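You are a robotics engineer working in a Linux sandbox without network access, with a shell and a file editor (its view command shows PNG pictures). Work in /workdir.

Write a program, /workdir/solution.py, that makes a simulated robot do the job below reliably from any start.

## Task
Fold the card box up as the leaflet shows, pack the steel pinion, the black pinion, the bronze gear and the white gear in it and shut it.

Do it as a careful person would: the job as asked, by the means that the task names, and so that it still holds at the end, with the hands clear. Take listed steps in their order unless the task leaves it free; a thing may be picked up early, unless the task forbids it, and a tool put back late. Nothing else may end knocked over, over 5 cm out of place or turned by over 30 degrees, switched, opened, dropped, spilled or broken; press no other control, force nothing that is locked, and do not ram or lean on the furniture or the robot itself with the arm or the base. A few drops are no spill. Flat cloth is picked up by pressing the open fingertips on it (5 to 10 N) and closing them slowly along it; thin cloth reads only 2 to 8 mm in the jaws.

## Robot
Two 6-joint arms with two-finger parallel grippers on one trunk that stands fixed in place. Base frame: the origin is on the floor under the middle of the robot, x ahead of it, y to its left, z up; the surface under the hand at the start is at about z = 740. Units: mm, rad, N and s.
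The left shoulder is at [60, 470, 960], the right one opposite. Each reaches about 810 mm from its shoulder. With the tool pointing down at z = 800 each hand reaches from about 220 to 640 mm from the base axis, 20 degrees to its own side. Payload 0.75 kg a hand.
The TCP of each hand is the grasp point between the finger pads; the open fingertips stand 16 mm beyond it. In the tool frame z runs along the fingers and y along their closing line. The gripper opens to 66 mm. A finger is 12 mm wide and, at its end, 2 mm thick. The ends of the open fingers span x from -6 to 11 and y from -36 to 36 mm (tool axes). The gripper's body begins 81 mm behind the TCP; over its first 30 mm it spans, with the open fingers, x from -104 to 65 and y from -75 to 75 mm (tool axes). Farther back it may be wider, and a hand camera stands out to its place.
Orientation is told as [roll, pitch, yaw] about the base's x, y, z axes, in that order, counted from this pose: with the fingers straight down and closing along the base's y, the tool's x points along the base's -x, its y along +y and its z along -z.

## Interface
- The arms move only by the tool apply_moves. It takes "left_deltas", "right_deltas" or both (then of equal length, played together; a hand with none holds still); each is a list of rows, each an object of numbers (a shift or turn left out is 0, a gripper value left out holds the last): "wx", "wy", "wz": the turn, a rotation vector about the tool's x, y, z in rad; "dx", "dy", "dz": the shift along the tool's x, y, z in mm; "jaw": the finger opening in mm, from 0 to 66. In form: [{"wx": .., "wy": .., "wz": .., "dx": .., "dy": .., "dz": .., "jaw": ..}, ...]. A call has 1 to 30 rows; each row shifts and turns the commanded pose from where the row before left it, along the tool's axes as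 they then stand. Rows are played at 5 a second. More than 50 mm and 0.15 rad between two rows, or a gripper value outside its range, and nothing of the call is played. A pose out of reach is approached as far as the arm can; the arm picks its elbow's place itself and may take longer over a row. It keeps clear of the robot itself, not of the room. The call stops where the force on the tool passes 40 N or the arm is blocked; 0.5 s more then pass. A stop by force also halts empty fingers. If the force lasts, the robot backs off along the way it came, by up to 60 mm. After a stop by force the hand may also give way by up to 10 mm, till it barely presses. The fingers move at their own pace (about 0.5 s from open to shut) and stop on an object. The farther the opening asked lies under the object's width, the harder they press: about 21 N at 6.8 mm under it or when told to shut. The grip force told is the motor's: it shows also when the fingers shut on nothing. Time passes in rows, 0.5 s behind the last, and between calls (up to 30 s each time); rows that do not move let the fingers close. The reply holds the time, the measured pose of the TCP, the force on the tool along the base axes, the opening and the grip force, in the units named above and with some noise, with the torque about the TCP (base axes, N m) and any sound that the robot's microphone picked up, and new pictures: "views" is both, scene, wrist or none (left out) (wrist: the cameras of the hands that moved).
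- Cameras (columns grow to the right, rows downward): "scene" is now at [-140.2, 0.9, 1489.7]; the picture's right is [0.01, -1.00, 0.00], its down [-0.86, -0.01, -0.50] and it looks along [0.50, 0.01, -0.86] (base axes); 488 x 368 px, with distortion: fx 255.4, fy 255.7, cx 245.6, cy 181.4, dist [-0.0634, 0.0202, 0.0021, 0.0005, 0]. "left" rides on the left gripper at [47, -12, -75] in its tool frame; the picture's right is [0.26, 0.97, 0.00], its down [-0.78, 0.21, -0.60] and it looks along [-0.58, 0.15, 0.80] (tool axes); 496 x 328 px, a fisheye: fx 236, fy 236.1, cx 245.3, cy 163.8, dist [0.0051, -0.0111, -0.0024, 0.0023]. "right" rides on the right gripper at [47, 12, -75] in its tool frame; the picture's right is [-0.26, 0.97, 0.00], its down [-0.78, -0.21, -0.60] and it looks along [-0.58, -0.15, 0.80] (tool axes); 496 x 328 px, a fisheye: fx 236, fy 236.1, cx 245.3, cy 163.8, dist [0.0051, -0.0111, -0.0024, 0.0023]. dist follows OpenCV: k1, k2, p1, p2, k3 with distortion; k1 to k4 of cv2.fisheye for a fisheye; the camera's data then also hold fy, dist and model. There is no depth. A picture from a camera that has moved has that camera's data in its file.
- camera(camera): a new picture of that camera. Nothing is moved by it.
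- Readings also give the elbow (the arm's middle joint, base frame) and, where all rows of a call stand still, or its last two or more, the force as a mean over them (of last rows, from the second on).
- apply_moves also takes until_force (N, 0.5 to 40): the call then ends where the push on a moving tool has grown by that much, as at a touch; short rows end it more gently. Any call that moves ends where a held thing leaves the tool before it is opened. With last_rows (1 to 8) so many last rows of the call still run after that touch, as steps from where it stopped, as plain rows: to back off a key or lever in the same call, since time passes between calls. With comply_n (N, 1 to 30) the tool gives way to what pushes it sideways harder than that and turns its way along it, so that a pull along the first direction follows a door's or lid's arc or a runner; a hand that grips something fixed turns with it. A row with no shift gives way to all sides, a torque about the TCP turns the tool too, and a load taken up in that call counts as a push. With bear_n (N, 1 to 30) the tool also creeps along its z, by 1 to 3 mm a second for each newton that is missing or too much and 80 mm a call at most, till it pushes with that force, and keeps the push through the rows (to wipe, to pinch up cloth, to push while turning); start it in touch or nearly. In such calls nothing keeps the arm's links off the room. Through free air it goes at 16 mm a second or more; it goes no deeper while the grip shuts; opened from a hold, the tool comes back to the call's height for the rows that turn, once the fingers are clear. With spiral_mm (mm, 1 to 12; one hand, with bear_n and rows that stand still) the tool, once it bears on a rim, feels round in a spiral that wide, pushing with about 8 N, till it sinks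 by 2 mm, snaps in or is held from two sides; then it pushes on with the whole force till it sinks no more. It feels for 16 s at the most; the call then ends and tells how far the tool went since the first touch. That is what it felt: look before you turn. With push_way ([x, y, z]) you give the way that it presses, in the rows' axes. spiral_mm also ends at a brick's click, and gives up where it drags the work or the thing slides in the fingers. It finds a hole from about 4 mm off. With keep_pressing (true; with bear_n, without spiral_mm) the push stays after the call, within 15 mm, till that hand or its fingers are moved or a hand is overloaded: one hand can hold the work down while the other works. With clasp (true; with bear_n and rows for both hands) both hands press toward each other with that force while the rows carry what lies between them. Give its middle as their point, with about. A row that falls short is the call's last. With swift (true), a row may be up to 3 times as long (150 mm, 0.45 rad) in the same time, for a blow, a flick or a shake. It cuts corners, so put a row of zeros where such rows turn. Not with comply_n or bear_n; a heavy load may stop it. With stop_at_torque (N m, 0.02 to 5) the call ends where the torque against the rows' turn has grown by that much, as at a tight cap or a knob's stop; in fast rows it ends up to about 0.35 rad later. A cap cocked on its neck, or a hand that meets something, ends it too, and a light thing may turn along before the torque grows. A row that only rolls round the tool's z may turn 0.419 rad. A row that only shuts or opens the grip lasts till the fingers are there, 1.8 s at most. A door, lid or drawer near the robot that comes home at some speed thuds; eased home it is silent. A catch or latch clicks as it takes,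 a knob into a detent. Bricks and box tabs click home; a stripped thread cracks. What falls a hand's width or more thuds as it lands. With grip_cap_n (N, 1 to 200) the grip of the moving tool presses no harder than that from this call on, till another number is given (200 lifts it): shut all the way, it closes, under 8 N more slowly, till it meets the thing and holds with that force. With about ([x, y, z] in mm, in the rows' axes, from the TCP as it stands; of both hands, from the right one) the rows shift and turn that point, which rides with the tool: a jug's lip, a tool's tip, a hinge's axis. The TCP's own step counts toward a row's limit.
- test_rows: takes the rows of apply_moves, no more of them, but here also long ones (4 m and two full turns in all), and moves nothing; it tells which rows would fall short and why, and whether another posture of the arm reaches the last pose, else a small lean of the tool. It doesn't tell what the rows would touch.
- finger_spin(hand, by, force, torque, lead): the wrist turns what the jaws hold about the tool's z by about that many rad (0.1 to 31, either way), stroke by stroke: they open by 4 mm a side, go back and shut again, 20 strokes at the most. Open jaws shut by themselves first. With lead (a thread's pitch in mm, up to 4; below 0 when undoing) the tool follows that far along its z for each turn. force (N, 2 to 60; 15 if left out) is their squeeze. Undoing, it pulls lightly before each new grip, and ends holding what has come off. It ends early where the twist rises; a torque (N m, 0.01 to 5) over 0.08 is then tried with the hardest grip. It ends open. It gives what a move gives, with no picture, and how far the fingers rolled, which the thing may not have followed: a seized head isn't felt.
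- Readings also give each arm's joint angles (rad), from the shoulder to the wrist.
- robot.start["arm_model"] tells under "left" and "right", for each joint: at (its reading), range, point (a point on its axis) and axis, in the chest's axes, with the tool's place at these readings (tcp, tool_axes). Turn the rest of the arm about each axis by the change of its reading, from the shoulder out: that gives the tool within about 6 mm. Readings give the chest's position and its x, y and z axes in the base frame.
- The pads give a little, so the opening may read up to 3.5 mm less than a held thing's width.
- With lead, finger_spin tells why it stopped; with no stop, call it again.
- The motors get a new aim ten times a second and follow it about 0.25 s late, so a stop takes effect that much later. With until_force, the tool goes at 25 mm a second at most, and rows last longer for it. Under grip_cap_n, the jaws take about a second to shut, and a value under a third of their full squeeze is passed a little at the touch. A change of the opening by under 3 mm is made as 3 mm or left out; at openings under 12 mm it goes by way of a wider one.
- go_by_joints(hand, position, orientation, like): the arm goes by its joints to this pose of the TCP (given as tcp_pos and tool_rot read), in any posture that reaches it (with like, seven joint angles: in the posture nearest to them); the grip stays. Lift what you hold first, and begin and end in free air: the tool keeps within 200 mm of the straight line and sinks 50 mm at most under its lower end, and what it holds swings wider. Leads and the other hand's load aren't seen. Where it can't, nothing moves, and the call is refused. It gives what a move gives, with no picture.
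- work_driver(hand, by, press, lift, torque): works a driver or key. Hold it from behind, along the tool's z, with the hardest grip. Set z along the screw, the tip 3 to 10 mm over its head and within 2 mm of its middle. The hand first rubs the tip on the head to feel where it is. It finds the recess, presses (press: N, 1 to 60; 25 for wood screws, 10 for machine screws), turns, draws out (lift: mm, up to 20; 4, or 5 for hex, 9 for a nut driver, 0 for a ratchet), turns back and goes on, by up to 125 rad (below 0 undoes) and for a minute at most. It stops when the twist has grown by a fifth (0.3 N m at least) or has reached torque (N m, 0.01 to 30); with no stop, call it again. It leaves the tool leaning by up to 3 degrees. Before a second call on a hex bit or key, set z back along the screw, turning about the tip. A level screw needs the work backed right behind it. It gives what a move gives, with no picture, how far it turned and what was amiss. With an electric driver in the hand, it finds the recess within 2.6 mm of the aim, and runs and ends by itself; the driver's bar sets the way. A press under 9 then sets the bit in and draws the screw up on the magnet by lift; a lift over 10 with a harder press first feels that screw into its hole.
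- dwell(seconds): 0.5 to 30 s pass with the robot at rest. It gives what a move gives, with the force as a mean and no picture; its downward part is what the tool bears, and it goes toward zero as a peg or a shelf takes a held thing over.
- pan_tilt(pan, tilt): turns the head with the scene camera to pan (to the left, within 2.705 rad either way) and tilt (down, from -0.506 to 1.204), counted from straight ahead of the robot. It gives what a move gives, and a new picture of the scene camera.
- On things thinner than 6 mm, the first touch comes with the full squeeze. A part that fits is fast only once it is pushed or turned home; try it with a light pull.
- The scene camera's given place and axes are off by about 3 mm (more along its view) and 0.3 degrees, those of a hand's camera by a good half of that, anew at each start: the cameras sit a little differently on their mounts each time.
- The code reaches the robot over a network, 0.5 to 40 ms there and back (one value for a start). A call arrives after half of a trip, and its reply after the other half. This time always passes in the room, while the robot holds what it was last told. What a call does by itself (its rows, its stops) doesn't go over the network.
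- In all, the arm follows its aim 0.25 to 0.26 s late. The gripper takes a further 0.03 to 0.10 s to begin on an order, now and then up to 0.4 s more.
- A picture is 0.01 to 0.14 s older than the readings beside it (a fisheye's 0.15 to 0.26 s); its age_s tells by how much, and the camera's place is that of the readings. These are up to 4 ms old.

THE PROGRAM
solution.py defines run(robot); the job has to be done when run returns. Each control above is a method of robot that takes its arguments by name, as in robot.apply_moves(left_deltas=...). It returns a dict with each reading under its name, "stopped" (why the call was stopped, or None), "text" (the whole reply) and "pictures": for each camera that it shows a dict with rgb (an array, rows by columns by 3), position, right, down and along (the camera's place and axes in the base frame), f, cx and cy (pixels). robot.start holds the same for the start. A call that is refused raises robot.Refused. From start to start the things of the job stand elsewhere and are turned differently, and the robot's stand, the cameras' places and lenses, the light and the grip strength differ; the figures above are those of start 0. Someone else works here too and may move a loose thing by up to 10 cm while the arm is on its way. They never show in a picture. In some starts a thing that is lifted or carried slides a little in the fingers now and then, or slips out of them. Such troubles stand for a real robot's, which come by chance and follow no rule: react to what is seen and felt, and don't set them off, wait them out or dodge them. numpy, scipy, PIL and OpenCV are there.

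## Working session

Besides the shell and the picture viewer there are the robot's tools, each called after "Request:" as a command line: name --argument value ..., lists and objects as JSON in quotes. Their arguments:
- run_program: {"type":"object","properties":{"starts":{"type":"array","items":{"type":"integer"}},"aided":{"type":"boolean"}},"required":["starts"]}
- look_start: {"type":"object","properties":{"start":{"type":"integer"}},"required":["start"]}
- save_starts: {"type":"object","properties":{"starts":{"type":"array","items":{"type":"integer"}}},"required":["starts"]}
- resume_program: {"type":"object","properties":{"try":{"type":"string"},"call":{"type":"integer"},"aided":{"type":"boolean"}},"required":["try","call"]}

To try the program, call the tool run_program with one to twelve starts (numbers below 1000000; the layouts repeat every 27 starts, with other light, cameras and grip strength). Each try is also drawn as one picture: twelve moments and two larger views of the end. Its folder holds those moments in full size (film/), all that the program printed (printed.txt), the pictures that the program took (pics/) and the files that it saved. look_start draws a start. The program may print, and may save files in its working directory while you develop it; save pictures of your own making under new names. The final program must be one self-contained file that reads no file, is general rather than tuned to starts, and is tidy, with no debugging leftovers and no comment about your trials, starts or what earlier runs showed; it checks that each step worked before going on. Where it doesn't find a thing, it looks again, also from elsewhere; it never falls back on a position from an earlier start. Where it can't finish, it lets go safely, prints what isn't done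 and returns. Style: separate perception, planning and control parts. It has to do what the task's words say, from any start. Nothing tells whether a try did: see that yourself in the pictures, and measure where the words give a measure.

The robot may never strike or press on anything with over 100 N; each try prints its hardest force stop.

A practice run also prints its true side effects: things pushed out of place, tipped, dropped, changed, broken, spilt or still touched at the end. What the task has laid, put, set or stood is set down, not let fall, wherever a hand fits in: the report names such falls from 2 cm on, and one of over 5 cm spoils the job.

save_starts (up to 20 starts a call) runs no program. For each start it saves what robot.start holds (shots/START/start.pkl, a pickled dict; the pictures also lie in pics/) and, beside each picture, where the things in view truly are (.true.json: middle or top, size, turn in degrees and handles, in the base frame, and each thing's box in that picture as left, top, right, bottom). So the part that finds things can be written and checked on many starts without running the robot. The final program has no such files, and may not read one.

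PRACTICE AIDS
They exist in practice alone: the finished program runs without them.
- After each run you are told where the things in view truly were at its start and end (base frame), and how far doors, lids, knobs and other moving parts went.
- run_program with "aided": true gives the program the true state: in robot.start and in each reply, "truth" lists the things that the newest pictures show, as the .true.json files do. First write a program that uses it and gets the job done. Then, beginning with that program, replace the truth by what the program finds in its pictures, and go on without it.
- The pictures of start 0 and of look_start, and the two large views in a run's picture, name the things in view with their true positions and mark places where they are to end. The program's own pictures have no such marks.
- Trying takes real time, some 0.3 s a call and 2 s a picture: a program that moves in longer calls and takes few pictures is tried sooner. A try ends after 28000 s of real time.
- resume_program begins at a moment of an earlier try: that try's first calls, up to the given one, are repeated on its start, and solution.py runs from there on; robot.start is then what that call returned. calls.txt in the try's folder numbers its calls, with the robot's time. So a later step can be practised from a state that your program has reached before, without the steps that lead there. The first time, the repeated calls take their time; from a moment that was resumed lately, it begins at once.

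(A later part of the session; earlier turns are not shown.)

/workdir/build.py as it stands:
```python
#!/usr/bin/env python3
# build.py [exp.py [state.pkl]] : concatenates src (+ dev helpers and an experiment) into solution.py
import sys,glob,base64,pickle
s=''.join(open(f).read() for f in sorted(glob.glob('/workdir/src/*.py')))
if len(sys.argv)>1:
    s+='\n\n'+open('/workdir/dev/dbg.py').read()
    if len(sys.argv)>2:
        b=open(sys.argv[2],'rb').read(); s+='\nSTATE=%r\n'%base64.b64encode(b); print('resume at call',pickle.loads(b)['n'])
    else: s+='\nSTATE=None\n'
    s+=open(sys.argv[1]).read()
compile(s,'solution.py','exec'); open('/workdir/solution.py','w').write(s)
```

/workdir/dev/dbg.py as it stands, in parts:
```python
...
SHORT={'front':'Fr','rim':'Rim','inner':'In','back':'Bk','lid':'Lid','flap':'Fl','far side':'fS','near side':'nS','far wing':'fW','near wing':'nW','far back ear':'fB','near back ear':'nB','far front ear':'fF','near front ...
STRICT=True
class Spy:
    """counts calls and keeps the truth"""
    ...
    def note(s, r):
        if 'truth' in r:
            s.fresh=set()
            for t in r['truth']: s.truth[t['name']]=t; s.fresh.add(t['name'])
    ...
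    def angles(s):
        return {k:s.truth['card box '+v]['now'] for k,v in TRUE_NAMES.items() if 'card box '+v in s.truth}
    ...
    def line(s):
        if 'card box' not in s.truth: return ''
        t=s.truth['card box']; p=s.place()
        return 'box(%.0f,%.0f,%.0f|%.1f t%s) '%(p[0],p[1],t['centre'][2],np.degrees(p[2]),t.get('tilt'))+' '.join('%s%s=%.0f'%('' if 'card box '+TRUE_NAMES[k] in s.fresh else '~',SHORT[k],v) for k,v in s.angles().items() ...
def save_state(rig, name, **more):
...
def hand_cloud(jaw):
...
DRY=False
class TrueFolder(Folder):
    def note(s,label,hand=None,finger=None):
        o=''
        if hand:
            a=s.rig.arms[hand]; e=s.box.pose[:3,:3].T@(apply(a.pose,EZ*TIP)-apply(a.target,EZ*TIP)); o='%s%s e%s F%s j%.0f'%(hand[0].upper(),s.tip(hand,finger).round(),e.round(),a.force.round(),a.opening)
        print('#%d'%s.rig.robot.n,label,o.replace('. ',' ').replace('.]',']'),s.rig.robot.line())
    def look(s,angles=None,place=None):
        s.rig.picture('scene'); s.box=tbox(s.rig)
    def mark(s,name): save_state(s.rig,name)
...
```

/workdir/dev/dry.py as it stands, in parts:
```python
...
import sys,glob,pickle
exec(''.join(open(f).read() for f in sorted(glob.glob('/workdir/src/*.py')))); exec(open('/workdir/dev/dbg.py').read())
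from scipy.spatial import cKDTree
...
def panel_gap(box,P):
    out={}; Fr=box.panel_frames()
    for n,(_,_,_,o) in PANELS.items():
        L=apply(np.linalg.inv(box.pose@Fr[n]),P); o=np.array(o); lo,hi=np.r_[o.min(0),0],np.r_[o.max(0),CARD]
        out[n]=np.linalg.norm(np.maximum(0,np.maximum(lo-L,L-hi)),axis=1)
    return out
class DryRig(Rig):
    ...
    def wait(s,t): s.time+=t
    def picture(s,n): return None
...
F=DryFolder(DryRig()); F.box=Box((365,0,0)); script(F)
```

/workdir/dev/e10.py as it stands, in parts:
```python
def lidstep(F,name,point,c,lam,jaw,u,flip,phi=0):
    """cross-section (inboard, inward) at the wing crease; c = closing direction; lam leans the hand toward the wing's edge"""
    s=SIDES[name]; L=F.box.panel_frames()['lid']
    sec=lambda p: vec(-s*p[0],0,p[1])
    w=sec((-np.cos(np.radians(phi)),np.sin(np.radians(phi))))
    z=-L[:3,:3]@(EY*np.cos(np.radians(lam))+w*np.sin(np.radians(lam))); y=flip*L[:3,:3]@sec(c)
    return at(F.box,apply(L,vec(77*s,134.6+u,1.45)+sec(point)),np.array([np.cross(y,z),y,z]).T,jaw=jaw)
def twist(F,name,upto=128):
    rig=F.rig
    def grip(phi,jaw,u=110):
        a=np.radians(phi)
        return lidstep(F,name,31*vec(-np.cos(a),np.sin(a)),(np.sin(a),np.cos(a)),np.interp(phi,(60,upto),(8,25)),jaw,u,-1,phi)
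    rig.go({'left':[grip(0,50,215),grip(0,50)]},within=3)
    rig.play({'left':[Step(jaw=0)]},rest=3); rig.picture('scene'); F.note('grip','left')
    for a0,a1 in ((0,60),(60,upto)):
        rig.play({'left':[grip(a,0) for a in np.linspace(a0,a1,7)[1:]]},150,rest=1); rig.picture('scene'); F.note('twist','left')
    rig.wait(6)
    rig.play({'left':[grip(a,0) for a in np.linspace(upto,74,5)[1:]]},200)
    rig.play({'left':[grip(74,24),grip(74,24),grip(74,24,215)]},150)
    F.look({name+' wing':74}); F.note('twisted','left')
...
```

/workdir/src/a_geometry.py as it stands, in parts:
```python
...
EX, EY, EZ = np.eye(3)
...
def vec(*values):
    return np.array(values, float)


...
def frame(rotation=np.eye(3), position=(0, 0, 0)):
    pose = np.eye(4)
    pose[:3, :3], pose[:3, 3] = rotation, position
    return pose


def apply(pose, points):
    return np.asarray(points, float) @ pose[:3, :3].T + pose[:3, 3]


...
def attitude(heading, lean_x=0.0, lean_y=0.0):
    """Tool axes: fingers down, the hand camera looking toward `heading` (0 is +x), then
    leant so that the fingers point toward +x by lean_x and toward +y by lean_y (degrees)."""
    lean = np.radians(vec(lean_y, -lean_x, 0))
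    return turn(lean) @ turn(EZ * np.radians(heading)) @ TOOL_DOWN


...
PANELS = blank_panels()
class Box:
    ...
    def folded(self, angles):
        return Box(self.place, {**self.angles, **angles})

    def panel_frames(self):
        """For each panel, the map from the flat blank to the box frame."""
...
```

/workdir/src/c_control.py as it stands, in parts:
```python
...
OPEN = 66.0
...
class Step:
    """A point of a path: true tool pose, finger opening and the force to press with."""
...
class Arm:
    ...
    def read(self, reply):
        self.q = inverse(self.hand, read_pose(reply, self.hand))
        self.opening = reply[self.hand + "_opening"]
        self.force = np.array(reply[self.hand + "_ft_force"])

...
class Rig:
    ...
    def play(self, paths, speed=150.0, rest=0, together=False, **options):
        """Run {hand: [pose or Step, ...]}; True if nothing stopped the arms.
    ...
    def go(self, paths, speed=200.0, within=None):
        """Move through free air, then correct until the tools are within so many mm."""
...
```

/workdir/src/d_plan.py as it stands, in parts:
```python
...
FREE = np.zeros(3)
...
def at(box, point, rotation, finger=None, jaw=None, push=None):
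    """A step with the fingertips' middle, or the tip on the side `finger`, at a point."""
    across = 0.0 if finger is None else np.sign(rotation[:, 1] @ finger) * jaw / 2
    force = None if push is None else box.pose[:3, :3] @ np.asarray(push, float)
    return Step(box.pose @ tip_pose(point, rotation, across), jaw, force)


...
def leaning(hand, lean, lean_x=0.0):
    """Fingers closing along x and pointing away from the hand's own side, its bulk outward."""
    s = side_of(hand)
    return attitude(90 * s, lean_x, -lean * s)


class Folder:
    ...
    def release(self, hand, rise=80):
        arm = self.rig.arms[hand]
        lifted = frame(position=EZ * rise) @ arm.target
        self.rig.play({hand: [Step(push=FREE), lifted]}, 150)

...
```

```bash
cd /workdir && head -14 runs/050_start0/printed.txt | cut -c1-190; ls runs/050_start0/pics | tr '\n' ' '; cat > tmp/crop.py <<'E'
import sys,cv2,numpy as np,os
# crop.py out cols scale x0 y0 x1 y1 files
out=sys.argv[1]; cols=int(sys.argv[2]); s=float(sys.argv[3]); x0,y0,x1,y1=map(int,sys.argv[4:8]); ims=[]
for f in sys.argv[8:]:
    im=cv2.resize(cv2.imread(f)[y0:y1,x0:x1],None,fx=s,fy=s,interpolation=cv2.INTER_CUBIC); cv2.putText(im,os.path.basename(f)[:-4],(3,14),0,0.5,(0,255,255),1); ims.append(im)
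while len(ims)%cols: ims.append(ims[0]*0)
cv2.imwrite(out,np.vstack([np.hstack(ims[r*cols:r*cols+cols]) for r in range(len(ims)//cols)]))
E
```

```text
#236 hold  box(373,17,741|-1.1 t0) Fr=90 Rim=82 In=97 Bk=39 Lid=8 fS=89 nS=89 fB=88 nB=87 ~fF=90 ~nF=90
== state held at call 236
#239 grip L[-107  195  117] e[ 1 -1 -0] F[-8  5  4] j2 box(374,17,741|-1.1 t0) Fr=90 Rim=82 In=97 Bk=38 Lid=9 fS=89 nS=89 fB=88 nB=87 ~fF=90 ~nF=90
#241 twist L[-92 176 135] e[ 1 -0 -0] F[-9  5  3] j2 box(374,17,741|-1.1 t0) Fr=90 Rim=82 In=97 Bk=37 Lid=11 fS=89 nS=89 nW=58 fB=88 nB=87 ~fF=90 ~nF=90
#243 twist L[-56 178 134] e[2 0 0] F[-6  5  2] j2 box(374,18,741|-1.1 t0) Fr=90 Rim=82 In=97 ~Bk=37 Lid=10 Fl=-7 fS=89 nS=89 nW=126 fB=88 nB=87 ~fF=90 ~nF=90
#247 twisted L[-87 240 218] e[ 0 -1  3] F[ 0 -1 -7] j24 box(374,18,741|-1.2 t0) Fr=90 Rim=82 In=97 Bk=41 ~Lid=5 Fl=-1 fS=89 nS=89 nW=74 fB=88 nB=87 ~fF=90 ~nF=90
== state tw_near at call 247
#250 around L[-94 188 124] e[ 1 -0  2] F[-7  5  3] j66 box(374,18,741|-1.2 t0) Fr=90 Rim=82 In=97 Bk=41 Lid=5 ~Fl=-1 fS=89 nS=89 nW=74 fB=88 nB=87 fF=90 nF=90
#252 pinch L[-70 187 123] e[-1 -0  0] F[-12   4   3] j44 box(374,18,741|-1.7 t0) Fr=90 Rim=82 In=97 ~Bk=41 Lid=10 fS=89 nS=89 nW=90 fB=88 nB=87 fF=90 nF=90
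#254 pinch L[-61 189 123] e[1 1 1] F[-12   8   5] j30 box(375,17,741|-2.7 t0) Fr=90 Rim=82 In=97 ~Bk=41 Lid=12 Fl=-4 fS=89 nS=89 nW=116 fB=88 nB=87 fF=90 nF=90
#256 pinch L[-54 193 119] e[ 0  2 -0] F[-14  11   8] j23 box(376,17,741|-3.1 t0) Fr=90 Rim=82 In=97 ~Bk=41 Lid=9 Fl=-9 fS=89 nS=89 nW=131 fB=88 nB=87 fF=90 nF=90
#259 pinched L[-106  259  202] e[ 2 -2  3] F[ 0 -1 -8] j66 box(377,16,741|-3.5 t0) Fr=90 Rim=82 In=97 Bk=39 ~Lid=8 Fl=1 fS=89 nS=89 nW=78 fB=88 nB=87 fF=90 nF=90
== state pi_near at call 259
#262 grip L[108 198 114] e[ 0 -0 -1] F[-11   4   3] j2 box(377,16,741|-3.7 t0) Fr=90 Rim=82 In=97 Bk=40 Lid=8 ~Fl=1 fS=89 nS=89 ~nW=78 fB=88 nB=87 fF=90 nF=90
279_scene.json 279_scene.png 288_scene.json 288_scene.png 290_scene.json 290_scene.png 292_scene.json 292_scene.png 296_scene.json 296_scene.png 298_scene.json 298_scene.png 299_left.json 299_left.png 301_scene.json 301_scene.png 303_scene.json 303_scene.png 305_scene.json 305_scene.png 308_scene.json 308_scene.png 311_scene.json 311_scene.png 313_scene.json 313_scene.png 315_scene.json 315_scene.png 319_scene.json 319_scene.png 321_scene.json 321_scene.png 322_left.json 322_left.png 324_scene.json 324_scene.png 326_scene.json 326_scene.png 328_scene.json 328_scene.png 331_scene.json 331_scene.png 332_scene.json 332_scene.png 333_left.json 333_left.png 334_right.json 334_right.png 
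```

```bash
cd /workdir
python3 - <<'E'
s=open('/workdir/dev/e10.py').read()
s=s[:s.index('def twist')]+'''
def twist(F,name,lam,upto=150):
    rig=F.rig
    def grip(phi,jaw,u=115):
        a=np.radians(phi)
        return lidstep(F,name,33*vec(-np.cos(a),np.sin(a)),(np.sin(a),np.cos(a)),np.interp(phi,(60,135),(8,lam)),jaw,u,-1,phi)
    rig.go({'left':[grip(0,50,215),grip(0,50)]},within=3)
    rig.play({'left':[Step(jaw=0)]},rest=3)
    a0=0
    for a1 in (60,128,135,140,145,upto):
        rig.play({'left':[grip(a,0) for a in np.linspace(a0,a1,7 if a1-a0>20 else 2)[1:]]},150,rest=1); rig.picture('scene'); F.note('twist%d'%a1,'left'); a0=a1
    rig.wait(6); rig.picture('scene'); F.note('held')
    rig.play({'left':[grip(a,0) for a in np.linspace(upto,86,5)[1:]]},200)
    rig.play({'left':[grip(86,24),grip(86,24),grip(86,24,215)]},150)
    rig.go({'left':[at(F.box,(0,330,230),attitude(0,0,-30))]})
    F.look({name+' wing':86}); F.note('twisted','left')
def script(F):
    rig=F.rig
    if DRY:
        F.look({**{n:90 for n in PANELS if 'side' in n or 'ear' in n or n in('front','rim','inner')},'back':40,'lid':8},(372,14,0))
        rig.go({'right':[at(F.box,(0,10,3),leaning('right',26))],'left':[at(F.box,(0,230,240),attitude(0,-10,-35))]}); rig.log=[]
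    twist(F,'near',33); twist(F,'far',60); F.mark('wings')
'''
open('/workdir/dev/e11.py','w').write(s)
s=open('/workdir/dev/dbg.py').read()
s=s.replace("for k,v in s.angles().items() if abs(v)>=1)","for k,v in s.angles().items() if abs(v)>=1 and k not in HIDE)").replace("STRICT=True","STRICT=True\nHIDE=set()")
open('/workdir/dev/dbg.py','w').write(s)
E
echo "HIDE={n for n in PANELS if 'side' in n or 'ear' in n or n in('front','rim','inner')}" >> dev/e11.py
python3 dev/dry.py dev/e11.py | cut -c1-170; ./build.py dev/e11.py runs/050_start0/state_held.pkl
```

```text
twist60    t 10 hands 100 plate  48 table  35 reach 504 q4 0.5-1.2 roll 2.1 rtip:floor=0 lbody:Fl=10 ltip:nW=0 lbody:nW=11
twist128   t 13 hands 100 plate  75 table  35 reach 504 q4 0.6-1.2 roll 2.5 lbody:Fl=7 ltip:nW=0 lbody:nW=10 rtip:floor=0
twist135   t 14 hands 100 plate 126 table  35 reach 504 q4 0.6-1.2 roll 2.6 lbody:Fl=1 rtip:floor=0
twist140   t 15 hands 100 plate 128 table  35 reach 504 q4 0.6-1.3 roll 2.6 lbody:Lid=11 lbody:Fl=0 rtip:floor=0
twist145   t 16 hands 100 plate 129 table  35 reach 504 q4 0.6-1.3 roll 2.6 lbody:Lid=8 ltip:Fl=5 lbody:Fl=0 rtip:floor=0
twist150   t 17 hands 100 plate 129 table  35 reach 504 q4 0.6-1.3 roll 2.7 ltip:Lid=3 lbody:Lid=5 ltip:Fl=2 lbody:Fl=0 rtip:floor=0
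twisted    t 31 hands 100 plate  91 table  35 reach 504 q4 0.6-1.3 roll 2.6 lbody:Lid=10 lbody:Fl=0 rtip:floor=0 ltip:nW=0 lbody:nW=9
twist60    t 38 hands 100 plate 131 table  35 reach 504 q4 0.6-1.4 roll 2.1 rtip:floor=0 ltip:fW=0 lbody:fW=11
twist128   t 42 hands  91 plate 120 table  35 reach 504 q4 0.6-1.1 roll 2.1 rtip:floor=0
twist135   t 43 hands  79 plate 108 table  35 reach 504 q4 0.6-0.8 roll 2.1 lbody:nW=3 rtip:floor=0
twist140   t 44 hands  81 plate 103 table  35 reach 504 q4 0.6-0.7 roll 2.1 lbody:Fl=7 lbody:nW=1 rtip:floor=0
twist145   t 45 hands  86 plate  93 table  35 reach 504 q4 0.6-0.7 roll 2.1 lbody:Lid=3 lbody:Fl=0 lbody:nW=0 rtip:floor=0
twist150   t 46 hands  93 plate  85 table  35 reach 504 q4 0.6-0.7 roll 2.1 lbody:Lid=0 lbody:Fl=0 lbody:nW=0 rtip:floor=0
twisted    t 60 hands  81 plate  99 table  35 reach 504 q4 0.6-1.3 roll 2.1 lbody:Lid=10 lbody:Fl=2 lbody:nW=0 rtip:floor=0 ltip:fW=0 lbody:fW=10
resume at call 236
```

```bash
cd /workdir && sed -i "s/twist(F,'far',60)/twist(F,'far',22)/" dev/e11.py && python3 dev/dry.py dev/e11.py | cut -c1-170 | tail -6; ./build.py dev/e11.py runs/050_start0/state_held.pkl
```

```text
twist128   t 41 hands 100 plate 131 table  35 reach 504 q4 0.6-1.0 roll 2.1 rtip:floor=0 lbody:Fl=6
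twist135   t 42 hands 100 plate 131 table  35 reach 504 q4 0.5-0.6 roll 2.1 lbody:Lid=10 lbody:Fl=0 rtip:floor=0
twist140   t 43 hands 100 plate 131 table  35 reach 504 q4 0.5-0.6 roll 2.2 lbody:Lid=8 lbody:Fl=0 rtip:floor=0
twist145   t 44 hands 100 plate 125 table  35 reach 504 q4 0.4-0.6 roll 2.4 ltip:Lid=4 lbody:Lid=5 ltip:Fl=4 lbody:Fl=0 rtip:floor=0
twist150   t 45 hands 100 plate 116 table  35 reach 504 q4 0.4-0.6 roll 2.6 ltip:Lid=1 lbody:Lid=3 ltip:Fl=1 lbody:Fl=0 rtip:floor=0
twisted    t 59 hands 100 plate 130 table  35 reach 504 q4 0.4-1.2 roll 2.3 ltip:Lid=5 lbody:Lid=6 ltip:Fl=5 lbody:Fl=0 rtip:floor=0 ltip:fW=0 lbody:fW=10
resume at call 236
```

Request:
resume_program --try "050_start0" --call 236 --aided true

```text
start 0: the program ran to its end; ended at 480 s after 43 calls; force stops 0; side effects: sb box is still touched; picture: runs/051_start0/film.png
truly, at the start (base frame, mm): card box middle [381.0, 28.0, 741.0], turned 0.0 degrees; steel pinion middle [606.0, 103.0, 749.0], turned -39.0 degrees; card box inside top [381.0, 29.0, 743.0], turned 0.0 degrees; black pinion middle [591.0, 231.0, 749.0], turned 88.0 degrees; bronze gear middle [583.0, 299.0, 749.0], turned -73.0 degrees; white gear middle [583.0, -101.0, 749.0], turned 9.0 degrees; card box front wall middle [380.0, -81.0, 741.0], turned to -0.0 degrees (shut 90.0, open 0.0); card box wall top middle [380.0, -110.0, 741.0], turned to -0.0 degrees (shut 90.0, open 0.0); card box inner wall middle [380.0, -140.0, 741.0], turned to -0.0 degrees (shut 90.0, open 0.0); card box left front ear middle [272.0, -79.0, 741.0], turned to -0.0 degrees (shut 90.0, open 0.0); card box left side middle [273.0, 29.0, 741.0], turned to -0.0 degrees (shut 90.0, open 0.0); card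 box right front ear middle [488.0, -81.0, 741.0], turned to -0.0 degrees (shut 90.0, open 0.0); card box lid middle [383.0, 239.0, 741.0], turned to 0.0 degrees (shut 90.0, open 0.0); card box back wall middle [382.0, 136.0, 741.0], turned to -0.0 degrees (shut 90.0, open 0.0); card box right side middle [489.0, 27.0, 741.0], turned to -0.0 degrees (shut 90.0, open 0.0); card box left lid wing middle [285.0, 243.0, 741.0], turned to 0.0 degrees (shut 90.0, open 0.0)
truly, at the end (base frame, mm): card box middle [373.0, 18.0, 741.0], turned -1.0 degrees; steel pinion middle [606.0, 103.0, 749.0], turned -39.0 degrees; card box inside top [373.0, 20.0, 743.0], turned -1.0 degrees; black pinion middle [591.0, 231.0, 749.0], turned 88.0 degrees; bronze gear middle [583.0, 299.0, 749.0], turned -73.0 degrees; white gear middle [583.0, -101.0, 749.0], turned 9.0 degrees; card box inner wall middle [372.0, -56.0, 769.0], turned to 97.0 degrees (shut 90.0, open 0.0); card box front wall middle [372.0, -63.0, 768.0], turned to 89.5 degrees (shut 90.0, open 0.0); card box wall top middle [372.0, -60.0, 795.0], turned to 82.2 degrees (shut 90.0, open 0.0); card box left side middle [291.0, 20.0, 768.0], turned to 88.9 degrees (shut 90.0, open 0.0); card box right side middle [455.0, 17.0, 768.0], turned to 88.9 degrees (shut 90.0, open 0.0); card box left front ear middle [320.0, -59.0, 769.0], turned to 89.6 degrees (shut 90.0, open 0.0); card box right front ear middle [425.0, -61.0, 769.0], turned to 89.6 degrees (shut 90.0, open 0.0); card box left back ear middle [322.0, 99.0, 768.0], turned to 86.8 degrees (shut 90.0, open 0.0); card box right back ear middle [427.0, 97.0, 768.0], turned to 87.6 degrees (shut 90.0, open 0.0); card box back wall middle [375.0, 121.0, 758.0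], turned to 39.4 degrees (shut 90.0, open 0.0)
truly, parts that move: card box front wall turns from 90 (shut) to 0 (open) degrees: -0 at the start, -0 to 90.2 on the way, 89.5 at the end; card box wall top turns from 90 (shut) to 0 (open) degrees: -0 at the start, -0 to 83.4 on the way, 82.2 at the end; card box inner wall turns from 90 (shut) to 0 (open) degrees: -0 at the start, -0 to 97.1 on the way, 97 at the end; card box left front ear turns from 90 (shut) to 0 (open) degrees: -0 at the start, -0 to 89.8 on the way, 89.6 at the end; card box left side turns from 90 (shut) to 0 (open) degrees: -0 at the start, -0 to 89 on the way, 88.9 at the end; card box right front ear turns from 90 (shut) to 0 (open) degrees: -0 at the start, -0 to 89.6 on the way, 89.6 at the end; card box lid turns from 90 (shut) to 0 (open) degrees: 0 at the start, 0 to 11.5 on the way, 5.1 at the end; card box back wall turns from 90 (shut) to 0 (open) degrees: -0 at the start, -0 to 40.3 on the way, 39.4 at the end
#240 twist60 L[-93 179 139] e[ 0 -1 -0] F[-9  5  0] j2 box(374,17,741|-1.1 t0) ~Bk=36 ~Lid=8
#242 twist128 L[-55 180 138] e[ 2 -1  0] F[-10   4   1] j2 box(374,18,741|-1.1 t0) ~Bk=36 Lid=12
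#244 twist135 L[-52 184 135] e[2 0 0] F[-11   6   0] j2 box(374,18,741|-1.1 t0) ~Bk=36 Lid=11 Fl=-6
#246 twist140 L[-50 186 134] e[2 1 0] F[-10   5  -0] j2 box(374,18,741|-1.1 t0) ~Bk=36 Lid=9 Fl=-10
#248 twist145 L[-49 188 132] e[ 1  1 -0] F[-11   6   1] j2 box(374,18,741|-1.1 t0) ~Bk=36 Lid=9 Fl=-15
#250 twist150 L[-47 190 131] e[1 1 0] F[-12   6   2] j2 box(374,18,741|-1.1 t0) ~Bk=36 Lid=8 Fl=-27
#252 held  box(374,18,741|-1.1 t0) ~Bk=36 Lid=7 Fl=-28
#256 twisted L[ -1 329 230] e[ 0 -0  0] F[-10  -1  -3] j24 box(374,18,741|-1.2 t0) Bk=40 ~Lid=5 Fl=-13
#260 twist60 L[ 96 184 135] e[ 3  1 -2] F[16 -5 -4] j2 box(374,18,741|-1.1 t0) Bk=38 ~Lid=5 ~Fl=-13 fW=58
#262 twist128 L[ 57 183 135] e[-0 -1 -1] F[14 -7 -4] j2 box(373,18,741|-0.8 t0) ~Bk=38 Lid=10 Fl=-13 fW=127
#264 twist135 L[ 53 186 133] e[-0 -1 -1] F[13 -8 -6] j2 box(373,18,741|-0.8 t0) ~Bk=38 Lid=10 Fl=-13 fW=134
#266 twist140 L[ 52 187 131] e[-0 -0 -1] F[11 -8 -5] j2 box(373,18,741|-0.8 t0) ~Bk=38 Lid=9 Fl=-13 fW=139
#268 twist145 L[ 50 190 129] e[ 0  1 -2] F[11 -8 -4] j2 box(373,18,741|-0.8 t0) ~Bk=38 Lid=8 Fl=-18 fW=142
#270 twist150 L[ 49 192 128] e[ 1  1 -1] F[10 -8 -8] j2 box(373,18,741|-0.8 t0) ~Bk=38 Lid=7 Fl=-27 fW=146
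#272 held  box(373,18,741|-0.5 t0) ~Bk=38 Lid=5 Fl=-27 fW=147
#276 twisted L[  2 329 231] e[-1 -0  1] F[12 -1  0] j24 box(373,18,741|-0.9 t0) Bk=39 ~Lid=5 Fl=-13 ~fW=85
== state wings at call 276
#279 end  box(373,18,741|-0.9 t0) Bk=39 ~Lid=5 ~Fl=-13 ~fW=85
== state end at call 279
```

```bash
cd /workdir
cat > dev/e12.py <<'E'
HIDE={n for n in PANELS if 'side' in n or 'ear' in n or n in('front','rim','inner')}
def flap(F,upto=110):
    rig=F.rig; box=F.box; a0=box.angles
    def grip(phi,jaw,d=24):
        b=box.folded({'flap':phi,'back':a0['back']-np.interp(phi,(40,upto),(0,9)),'lid':a0['lid']-np.interp(phi,(40,upto),(0,7))}); P=b.panel_frames()['flap']
        lam=np.radians(np.interp(phi,(20,upto),(0,25)))
        z=-P[:3,:3]@(EY*np.cos(lam)-EX*np.sin(lam)); y=P[:3,2]*-1
        return at(box,apply(P,(0,287.4+d,1.45)),np.array([np.cross(y,z),y,z]).T,jaw=jaw)
    p0=a0['flap']
    rig.go({'left':[grip(p0+15,50,85),grip(p0,50)]},within=3); F.note('near')
    rig.play({'left':[Step(jaw=0)]},rest=3); rig.picture('scene'); F.note('grip','left')
    for b0,b1 in ((p0,50),(50,upto)):
        rig.play({'left':[grip(a,0) for a in np.linspace(b0,b1,7)[1:]]},150,rest=1); rig.picture('scene'); F.note('twist','left')
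    rig.wait(6)
    rig.play({'left':[grip(a,0) for a in np.linspace(upto,64,5)[1:]]},200)
    rig.play({'left':[grip(64,30),grip(64,30),grip(64,30,85)]},150)
    rig.go({'left':[at(box,(0,300,230),attitude(0,-5,-30)),at(box,(0,330,170),attitude(0,-5,-40))]})
    F.look({'flap':65}); F.note('flap'); F.mark('flap')
def shut(F):
    rig=F.rig; box=F.box; a0=box.angles
    def behind(b,l,s,jaw,gap=0,lean=42):
        L=box.folded({'back':b,'lid':l}).panel_frames()['lid']
        return at(box,apply(L,(0,134.6+s,-gap)),attitude(0,-5,-lean),-EY,jaw)
    b0,l0=a0['back'],a0['lid']
    rig.go({'left':[behind(b0,l0,200,10,30),behind(b0,l0,135,10,20)]}); F.note('behind')
    for ps in (((55,8,135,10,6),(70,10,135,10),(90,10,130,20)),((90,18,90,40),(90,27,55,56))):
        rig.play({'left':[behind(*p) for p in ps]},100,rest=1); rig.picture('scene'); F.look({'back':90,'lid':ps[-1][1]}); F.note('push','left',-EY)
    h=leaning('right',35)
    rig.play({'right':[Step(push=FREE),at(box,(0,-40,70),h),at(box,(0,-130,100),h)]},150); rig.wait(1); F.look(); F.note('handover','left',-EY)
    for l in (35,45,55,64):
        rig.play({'left':[behind(90,l,48,56)]},40,rest=1); F.look({'lid':l}); F.note('lower','left',-EY)
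    F.mark('lowered')
    box=F.box
    def straddle(l,phi,gap=0,s=116,d=28):
        P=box.folded({'back':90,'lid':l,'flap':phi}).panel_frames()
        I=apply(P['lid'],(0,134.6+s,-gap)); O=apply(P['flap'],(0,287.4+d,-gap)); c=I-O
        return at(box,I,attitude(0,-5,np.degrees(np.arctan2(c[2],c[1]))*-1+0) if False else attitude(0,-5,np.degrees(np.arctan2(c[2],c[1]))*1),EY,min(OPEN,np.linalg.norm(c)))
    rig.go({'right':[at(box,(0,-120,170),attitude(0,-5,10)),straddle(64,60,25),straddle(64,60,6)]},within=3); F.look(); F.note('over','right',EY)
    for ps in (((66,65),),((66,80),(67,95),(68,110)),((74,110),(80,108))):
        rig.play({'right':[straddle(*p) for p in ps]},40,rest=2); F.look({'lid':ps[-1][0],'flap':ps[-1][1]}); rig.picture('right'); F.note('tuck','right',EY)
    F.mark('tucked')
    top=lambda l,lean,jaw,push=FREE: at(box,apply(box.folded({'back':90,'lid':l}).panel_frames()['lid'],(0,134.6+116,0)),attitude(0,-5,lean),EY,jaw,push)
    rig.play({'right':[top(81,15,60),top(82,0,50),top(86,-3,30),top(90,-3,20,-15*EZ)]},40,rest=2); F.look({'lid':90,'flap':90}); F.note('pressed','right',EY)
    rig.wait(6)
    F.release('left',80); F.release('right',80); F.look(); F.note('free'); rig.wait(20); F.look(); F.note('later'); F.mark('shut')
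def script(F):
    rig=F.rig
    if DRY:
        F.look({**{n:90 for n in HIDE},'back':40,'lid':5,'flap':-13,'near wing':85,'far wing':85},(372,14,0))
        rig.go({'right':[at(F.box,(0,10,3),leaning('right',26),jaw=0)],'left':[at(F.box,(0,330,230),attitude(0,0,-30))]}); rig.log=[]
    else:
        rig.go({'left':[at(F.box,(60,370,200),attitude(0,0,-30))]}); rig.picture('left'); F.look(); F.note('look')
    flap(F); shut(F)
E
python3 dev/dry.py dev/e12.py | cut -c1-190
```

```text
near       t  5 hands 100 plate 131 table  35 reach 504 q4 0.6-1.2 roll 2.1 rtip:floor=0
grip       t  6 hands 100 plate 131 table  35 reach 504 q4 0.6-1.1 roll 2.1 rtip:floor=0 ltip:Fl=0
twist      t  9 hands 100 plate 131 table  35 reach 504 q4 0.6-1.1 roll 2.1 ltip:Fl=0 rtip:floor=0
twist      t 12 hands  77 plate  96 table  35 reach 504 q4 0.6-1.4 roll 2.1 rtip:floor=0 ltip:Fl=0 ltip:Lid=0 lbody:nW=0 lbody:Lid=0 lbody:Fl=2
flap       t 25 hands  87 plate 107 table  35 reach 504 q4 0.6-1.4 roll 2.1 ltip:Lid=0 lbody:Lid=6 ltip:Fl=0 lbody:Fl=0 lbody:nW=0 rtip:floor=0
behind     t 26 hands 100 plate 131 table  35 reach 504 q4 0.6-1.1 roll 2.1 rtip:floor=0
push       t 29 hands  73 plate 131 table  35 reach 504 q4 0.6-0.9 roll 2.1 rtip:floor=0 ltip:Lid=0
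push       t 31 hands  33 plate 131 table  35 reach 504 q4 0.6-0.8 roll 2.1 rtip:floor=0 ltip:Lid=0
handover   t 34 hands  33 plate 131 table  35 reach 504 q4 0.6-0.7 roll 2.1 ltip:Lid=0 rtip:floor=0
lower      t 35 hands 100 plate 131 table  76 reach 408 q4 0.6-0.7 roll 1.5 ltip:Lid=0
lower      t 37 hands 100 plate 131 table  71 reach 412 q4 0.6-0.7 roll 1.5 ltip:Lid=0
lower      t 38 hands 100 plate 131 table  65 reach 415 q4 0.6-0.7 roll 1.5 ltip:Bk=2 ltip:Lid=0
lower      t 39 hands 100 plate 131 table  58 reach 417 q4 0.6-0.7 roll 1.5 ltip:Bk=0 ltip:Lid=0
over       t 43 hands  47 plate 132 table  58 reach 564 q4 0.7-1.5 roll 1.5 ltip:Bk=0 ltip:Lid=0 rtip:Lid=6
tuck       t 44 hands  47 plate 155 table  58 reach 553 q4 0.7-1.4 roll 1.2 ltip:Bk=0 ltip:Lid=1 rtip:Lid=0 rtip:Fl=0
tuck       t 48 hands  51 plate 155 table  58 reach 540 q4 0.7-1.3 roll 1.2 ltip:Bk=0 ltip:Lid=3 rtip:Lid=0 rtip:Fl=0
tuck       t 51 hands  65 plate 155 table  58 reach 489 q4 0.7-0.9 roll 1.2 ltip:Bk=0 rtip:Lid=0 rtip:Fl=0 rtip:Rim=0 rtip:In=2 rtip:Fr=4
pressed    t 58 hands  24 plate 155 table  58 reach 564 q4 0.7-1.4 roll 1.2 ltip:Bk=0 rtip:Fr=0 rtip:Rim=0 rtip:In=0 rtip:Lid=0 rtip:Fl=0
free       t 67 hands   3 plate 155 table  58 reach 577 q4 0.7-1.6 roll 1.2 ltip:Bk=0 rtip:Lid=0
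```

```bash
cd /workdir && python3 - <<'E'
s=open('dev/e12.py').read()
s=s.replace("at(box,I,attitude(0,-5,np.degrees(np.arctan2(c[2],c[1]))*-1+0) if False else attitude(0,-5,np.degrees(np.arctan2(c[2],c[1]))*1),","at(box,I,attitude(0,-5,np.degrees(np.arctan2(c[2],c[1]))),")
s=s.replace("[top(81,15,60),top(82,0,50),top(86,-3,30),top(90,-3,20,-15*EZ)]","[top(80,20,56),top(80,4,56),top(81,4,10),top(90,4,10,-15*EZ)]")
s=s.replace("F.release('left',80); F.release('right',80)","rig.go({'left':[frame(position=(0,60,50))@rig.arms['left'].target]}); F.release('right',80)")
s=s.replace("""        return at(box,apply(P,(0,287.4+d,1.45)),np.array([np.cross(y,z),y,z]).T,jaw=jaw)
""","""        st=at(box,apply(P,(0,287.4+d,1.45)),np.array([np.cross(y,z),y,z]).T,jaw=jaw)
        if DRY: G.append((phi,round(min(v.min() for k,v in panel_gap(b,apply(st.pose,hand_cloud(4))).items() if k!='flap'))))
        return st
""").replace("def flap(F,upto=110):","G=[]\ndef flap(F,upto=110):").replace("    flap(F); shut(F)","    flap(F); print(np.array(G).T.round()); shut(F)")
open('dev/e12.py','w').write(s)
E
python3 dev/dry.py dev/e12.py | cut -c1-190 | sed -n '6,7p;18,30p'; ./build.py dev/e12.py runs/051_start0/state_wings.pkl
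```

```text
[[  2. -13.  -2.   8.  18.  29.  40.  50.  60.  70.  80.  90. 100. 110.  98.  87.  76.  64.  64.  64.  64.]
 [ 85.  24.  24.  24.  24.  23.  23.  22.  22.  22.  21.  21.  20.  18.  20.  21.  21.  22.  22.  22.  83.]]
tuck       t 48 hands  51 plate 155 table  58 reach 540 q4 0.7-1.3 roll 1.2 ltip:Bk=0 ltip:Lid=3 rtip:Lid=0 rtip:Fl=0
tuck       t 51 hands  65 plate 155 table  58 reach 489 q4 0.7-0.9 roll 1.2 ltip:Bk=0 rtip:Lid=0 rtip:Fl=0 rtip:Rim=0 rtip:In=2 rtip:Fr=4
pressed    t 57 hands  32 plate 155 table  58 reach 550 q4 0.7-1.3 roll 1.2 ltip:Bk=0 rtip:Fr=0 rtip:Rim=0 rtip:In=0 rtip:Lid=0 rtip:Fl=0
free       t 66 hands  51 plate 155 table  83 reach 560 q4 0.7-1.4 roll 1.1 rtip:Lid=0
resume at call 276
```

```bash
cd /workdir && sed -i 's/((74,110),(80,108))/((73,110),(77,108))/; s/top(80,20,56),top(80,4,56),top(81,4,10)/top(77,22,56),top(77,4,56),top(78,4,10)/' dev/e12.py && python3 dev/dry.py dev/e12.py | cut -c1-190 | tail -3; ./build.py dev/e12.py runs/051_start0/state_wings.pkl
```

```text
tuck       t 50 hands  65 plate 155 table  58 reach 490 q4 0.7-0.9 roll 1.2 ltip:Bk=0 rtip:Lid=0 rtip:Fl=0
pressed    t 56 hands  30 plate 155 table  58 reach 552 q4 0.7-1.3 roll 1.2 ltip:Bk=0 rtip:Lid=0 rtip:Fl=5 rtip:Rim=3 rtip:In=5 rtip:Fr=5
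free       t 65 hands  51 plate 155 table  83 reach 560 q4 0.7-1.4 roll 1.1 rtip:Lid=0
resume at call 276
```

Request:
resume_program --try "051_start0" --call 276 --aided true

```text
start 0: the program ran to its end; ended at 571 s after 60 calls; force stops 2, the hardest at 42 N; side effects: sb box lid is still touched; picture: runs/052_start0/film.png
truly, at the start (base frame, mm): card box middle [381.0, 28.0, 741.0], turned 0.0 degrees; steel pinion middle [606.0, 103.0, 749.0], turned -39.0 degrees; card box inside top [381.0, 29.0, 743.0], turned 0.0 degrees; black pinion middle [591.0, 231.0, 749.0], turned 88.0 degrees; bronze gear middle [583.0, 299.0, 749.0], turned -73.0 degrees; white gear middle [583.0, -101.0, 749.0], turned 9.0 degrees; card box front wall middle [380.0, -81.0, 741.0], turned to -0.0 degrees (shut 90.0, open 0.0); card box wall top middle [380.0, -110.0, 741.0], turned to -0.0 degrees (shut 90.0, open 0.0); card box inner wall middle [380.0, -140.0, 741.0], turned to -0.0 degrees (shut 90.0, open 0.0); card box left front ear middle [272.0, -79.0, 741.0], turned to -0.0 degrees (shut 90.0, open 0.0); card box left side middle [273.0, 29.0, 741.0], turned to -0.0 degrees (shut 90.0, open 0.0); card box right front ear middle [488.0, -81.0, 741.0], turned to -0.0 degrees (shut 90.0, open 0.0); card box lid middle [383.0, 239.0, 741.0], turned to 0.0 degrees (shut 90.0, open 0.0); card box back wall middle [382.0, 136.0, 741.0], turned to -0.0 degrees (shut 90.0, open 0.0); card box right side middle [489.0, 27.0, 741.0], turned to -0.0 degrees (shut 90.0, open 0.0); card box left lid wing middle [285.0, 243.0, 741.0], turned to 0.0 degrees (shut 90.0, open 0.0)
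truly, at the end (base frame, mm): card box middle [378.0, 26.0, 741.0], turned -1.0 degrees; steel pinion middle [606.0, 103.0, 749.0], turned -39.0 degrees; card box inside top [378.0, 28.0, 743.0], turned -1.0 degrees; black pinion middle [591.0, 231.0, 749.0], turned 88.0 degrees; white gear middle [583.0, -101.0, 749.0], turned 9.0 degrees; card box lid middle [381.0, 130.0, 861.0], turned to 40.7 degrees (shut 90.0, open 0.0); card box right lid wing middle [458.0, 107.0, 863.0], turned to 86.8 degrees (shut 90.0, open 0.0); card box lid flap middle [380.0, 100.0, 942.0], turned to 72.2 degrees (shut 90.0, open 0.0); card box wall top middle [376.0, -53.0, 795.0], turned to 81.9 degrees (shut 90.0, open 0.0); card box left lid wing middle [302.0, 111.0, 863.0], turned to 87.1 degrees (shut 90.0, open 0.0); card box back wall middle [381.0, 123.0, 763.0], turned to 55.2 degrees (shut 90.0, open 0.0); card box inner wall middle [376.0, -49.0, 769.0], turned to 97.3 degrees (shut 90.0, open 0.0); card box front wall middle [376.0, -56.0, 768.0], turned to 89.5 degrees (shut 90.0, open 0.0); card box right back ear middle [432.0, 104.0, 768.0], turned to 87.9 degrees (shut 90.0, open 0.0); card box left back ear middle [328.0, 106.0, 768.0], turned to 88.0 degrees (shut 90.0, open 0.0); card box right side middle [459.0, 24.0, 768.0], turned to 90.5 degrees (shut 90.0, open 0.0)
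truly, parts that move: card box front wall turns from 90 (shut) to 0 (open) degrees: -0 at the start, -0 to 89.5 on the way, 89.5 at the end; card box wall top turns from 90 (shut) to 0 (open) degrees: -0 at the start, -0 to 82.2 on the way, 81.9 at the end; card box inner wall turns from 90 (shut) to 0 (open) degrees: -0 at the start, -0 to 97.3 on the way, 97.3 at the end; card box left front ear turns from 90 (shut) to 0 (open) degrees: -0 at the start, -0 to 89.6 on the way, 89.6 at the end; card box left side turns from 90 (shut) to 0 (open) degrees: -0 at the start, -0 to 90.6 on the way, 90.6 at the end; card box right front ear turns from 90 (shut) to 0 (open) degrees: -0 at the start, -0 to 89.6 on the way, 89.6 at the end; card box lid turns from 90 (shut) to 0 (open) degrees: 0 at the start, 0 to 63 on the way, 40.7 at the end; card box back wall turns from 90 (shut) to 0 (open) degrees: -0 at the start, -0 to 83.2 on the way, 55.2 at the end
#279 look  box(373,18,741|-0.9 t0) Bk=39 ~Lid=5 ~Fl=-13 ~fW=85
#281 near  box(373,18,741|-1.0 t0) ~Bk=39 ~Lid=5 Fl=-13 ~fW=85
#283 grip L[ -0 253 157] e[-0  1  2] F[ 9 -2 -1] j2 box(373,18,741|-1.0 t0) ~Bk=39 ~Lid=5 Fl=-13 ~fW=85
#285 twist L[ -1 236 162] e[-1  0  1] F[-8  6 -2] j2 box(373,18,741|-1.0 t0) ~Bk=39 ~Lid=5 Fl=45 ~fW=85
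#287 twist L[ -0 245 118] e[-0  1  1] F[-7  8  3] j2 box(373,19,741|-1.0 t0) ~Bk=39 Lid=7 Fl=105 ~fW=85
#292 flap  box(373,19,741|-1.0 t0) ~Bk=39 ~Lid=7 Fl=61 ~fW=85
== state flap at call 292
[]
#293 behind  box(374,18,741|-1.1 t0) ~Bk=39 Lid=46 Fl=61 ~fW=85
#296 push L[  3  63 183] e[ 3  3 -0] F[-8  6  1] j20 box(374,18,741|-1.1 t0) Bk=63 Lid=46 Fl=61 ~fW=85
#299 push L[  3  61 110] e[4 3 6] F[-1  3 13] j56 box(374,18,741|-1.1 t0) Bk=70 Lid=56 ~Fl=61 fW=85
#302 handover L[  4  63 105] e[4 4 1] F[0 0 6] j56 box(374,17,741|-1.0 t0) Bk=70 Lid=56 ~Fl=61 fW=85
#304 lower L[ 3 63 99] e[5 3 4] F[-8  7  7] j56 box(374,13,741|-1.4 t0) Bk=73 Lid=56 ~Fl=61 fW=85
#306 lower L[ 4 63 95] e[5 1 5] F[-7  8  8] j56 box(374,6,741|-1.4 t0) Bk=74 Lid=56 ~Fl=61 fW=85
#308 lower L[ 4 62 92] e[6 0 9] F[-7  9 11] j57 box(375,-0,741|-1.8 t0) Bk=76 Lid=56 Fl=58 fW=85
#310 lower L[ 3 61 91] e[ 8 -1 14] F[-8  9 16] j57 box(376,-4,741|-2.1 t0) Bk=77 Lid=56 Fl=58 fW=85
== state lowered at call 310
   [call 312] stopped in row 2 (right hand): the force on the tool passed its limit at 42 N (the readings are from after the stop); the commanded pose is now the measured one
   [call 315] stopped in row 2 (right hand): the force on the tool passed its limit at 40 N (the readings are from after the stop); the commanded pose is now the measured one
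#316 over R[  4 -47 121] e[0 0 0] F[-3 -7 -0] j63 box(385,18,741|-2.5 t0) Bk=82 Lid=60 Fl=104 fW=89
#319 tuck R[  3 -50 113] e[ 7 -2 10] F[11  5  6] j55 box(382,20,742|-3.9 t0) Bk=83 Lid=62 Fl=106 fW=89
#322 tuck R[  1 -49 102] e[-0  1  2] F[10  9 -3] j40 box(379,20,741|-6.0 t0) Bk=83 Lid=63 Fl=114 fW=89
#325 tuck R[ -0 -53  87] e[-1  1  5] F[2 0 4] j40 box(379,19,741|-6.0 t0) Bk=82 Lid=60 Fl=100 fW=89
== state tucked at call 325
#327 pressed R[ -1 -61  55] e[ 2 -2 -1] F[ 2 -2 18] j8 box(382,20,741|-4.2 t0) Bk=83 Lid=63 Fl=121 fW=89
#331 free  box(378,26,741|-1.4 t0) Bk=56 Lid=41 Fl=72 fW=87
#333 later  box(378,26,741|-1.4 t0) Bk=55 Lid=41 Fl=72 fW=87
== state shut at call 333
#336 end  box(378,26,741|-1.3 t0) Bk=55 Lid=41 Fl=72 fW=87
== state end at call 336
```

```bash
cd /workdir && ls runs/052_start0/pics/*scene.png | tr '\n' ' '; python3 tmp/crop.py tmp/a.png 4 1.6 130 50 330 230 $(ls runs/052_start0/pics/*scene.png | sed -n '4,15p')
```

```text
runs/052_start0/pics/331_scene.png runs/052_start0/pics/334_scene.png runs/052_start0/pics/338_scene.png runs/052_start0/pics/340_scene.png runs/052_start0/pics/342_scene.png runs/052_start0/pics/347_scene.png runs/052_start0/pics/350_scene.png runs/052_start0/pics/351_scene.png runs/052_start0/pics/353_scene.png runs/052_start0/pics/354_scene.png runs/052_start0/pics/357_scene.png runs/052_start0/pics/359_scene.png runs/052_start0/pics/361_scene.png runs/052_start0/pics/363_scene.png runs/052_start0/pics/365_scene.png runs/052_start0/pics/371_scene.png runs/052_start0/pics/373_scene.png runs/052_start0/pics/376_scene.png runs/052_start0/pics/379_scene.png runs/052_start0/pics/382_scene.png runs/052_start0/pics/386_scene.png runs/052_start0/pics/388_scene.png runs/052_start0/pics/389_scene.png 
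```

View /workdir/tmp/a.png

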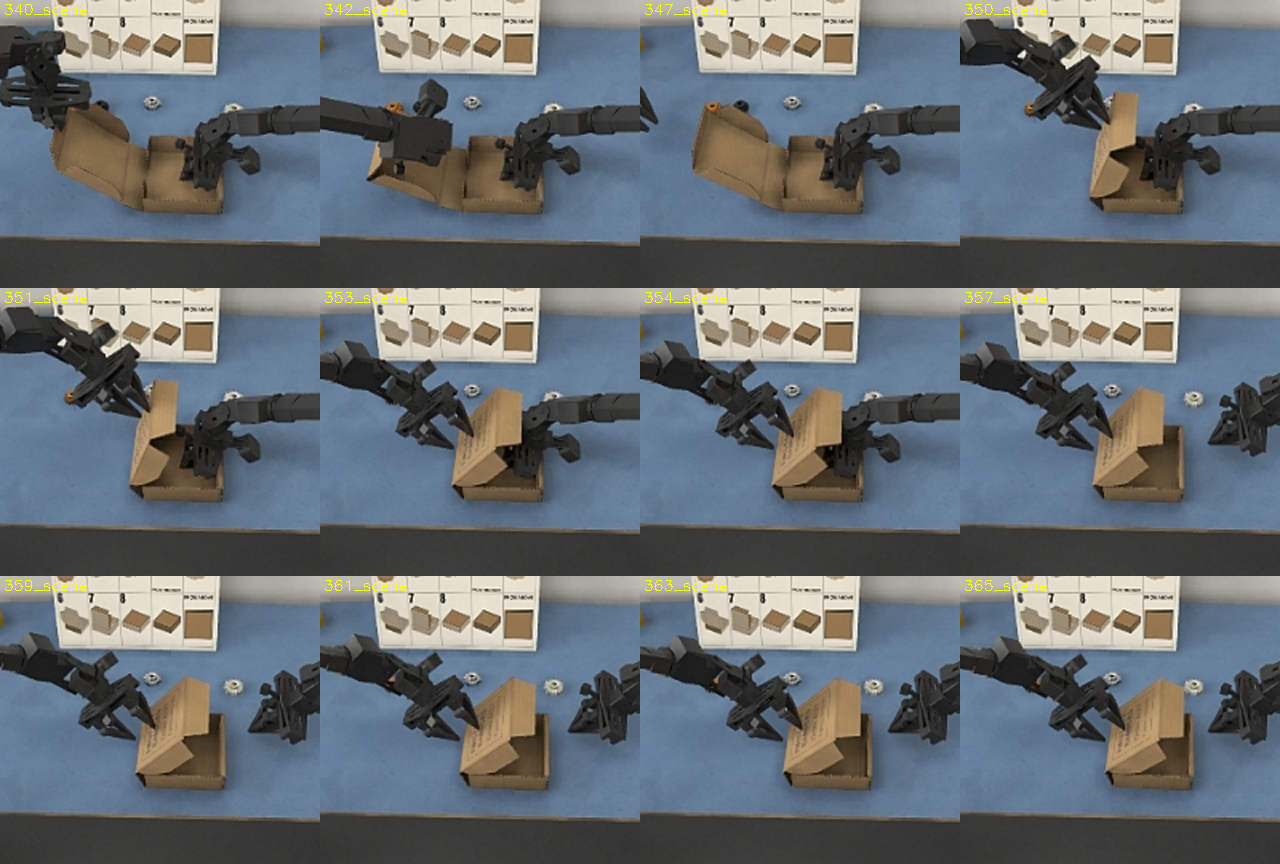

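```bash
cd /workdir && sed -n '286,300p' runs/052_start0/calls.txt; ls runs/052_start0/film; grep -n "def shut" -A12 runs/052_start0/solution.py | head -20; python3 tmp/crop.py tmp/a.png 3 3 130 70 290 200 runs/052_start0/pics/{331,347,350}_scene.png
```

```text
286 491.5 s apply_moves
287 491.5 s camera
288 498.0 s dwell
289 500.1 s apply_moves
290 501.9 s apply_moves
291 504.1 s apply_moves
292 504.1 s camera
293 505.5 s apply_moves
294 508.9 s apply_moves
295 508.9 s camera
296 509.0 s camera
297 510.9 s apply_moves
298 510.9 s camera
299 511.0 s camera
300 513.4 s apply_moves
00_422s.png
01_472s.png
02_485s.png
03_491s.png
04_509s.png
05_511s.png
06_516s.png
07_519s.png
08_529s.png
09_535s.png
10_570s.png
11_571s.png
763:def shut(F):
764-    rig=F.rig; box=F.box; a0=box.angles
765-    def behind(b,l,s,jaw,gap=0,lean=42):
766-        L=box.folded({'back':b,'lid':l}).panel_frames()['lid']
767-        return at(box,apply(L,(0,134.6+s,-gap)),attitude(0,-5,-lean),-EY,jaw)
768-    b0,l0=a0['back'],a0['lid']
769-    rig.go({'left':[behind(b0,l0,200,10,30),behind(b0,l0,135,10,20)]}); F.note('behind')
770-    for ps in (((55,8,135,10,6),(70,10,135,10),(90,10,130,20)),((90,18,90,40),(90,27,55,56))):
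771-        rig.play({'left':[behind(*p) for p in ps]},100,rest=1); rig.picture('scene'); F.look({'back':90,'lid':ps[-1][1]}); F.note('push','left',-EY)
772-    h=leaning('right',35)
773-    rig.play({'right':[Step(push=FREE),at(box,(0,-40,70),h),at(box,(0,-130,100),h)]},150); rig.wait(1); F.look(); F.note('handover','left',-EY)
774-    for l in (35,45,55,64):
775-        rig.play({'left':[behind(90,l,48,56)]},40,rest=1); F.look({'lid':l}); F.note('lower','left',-EY)
```

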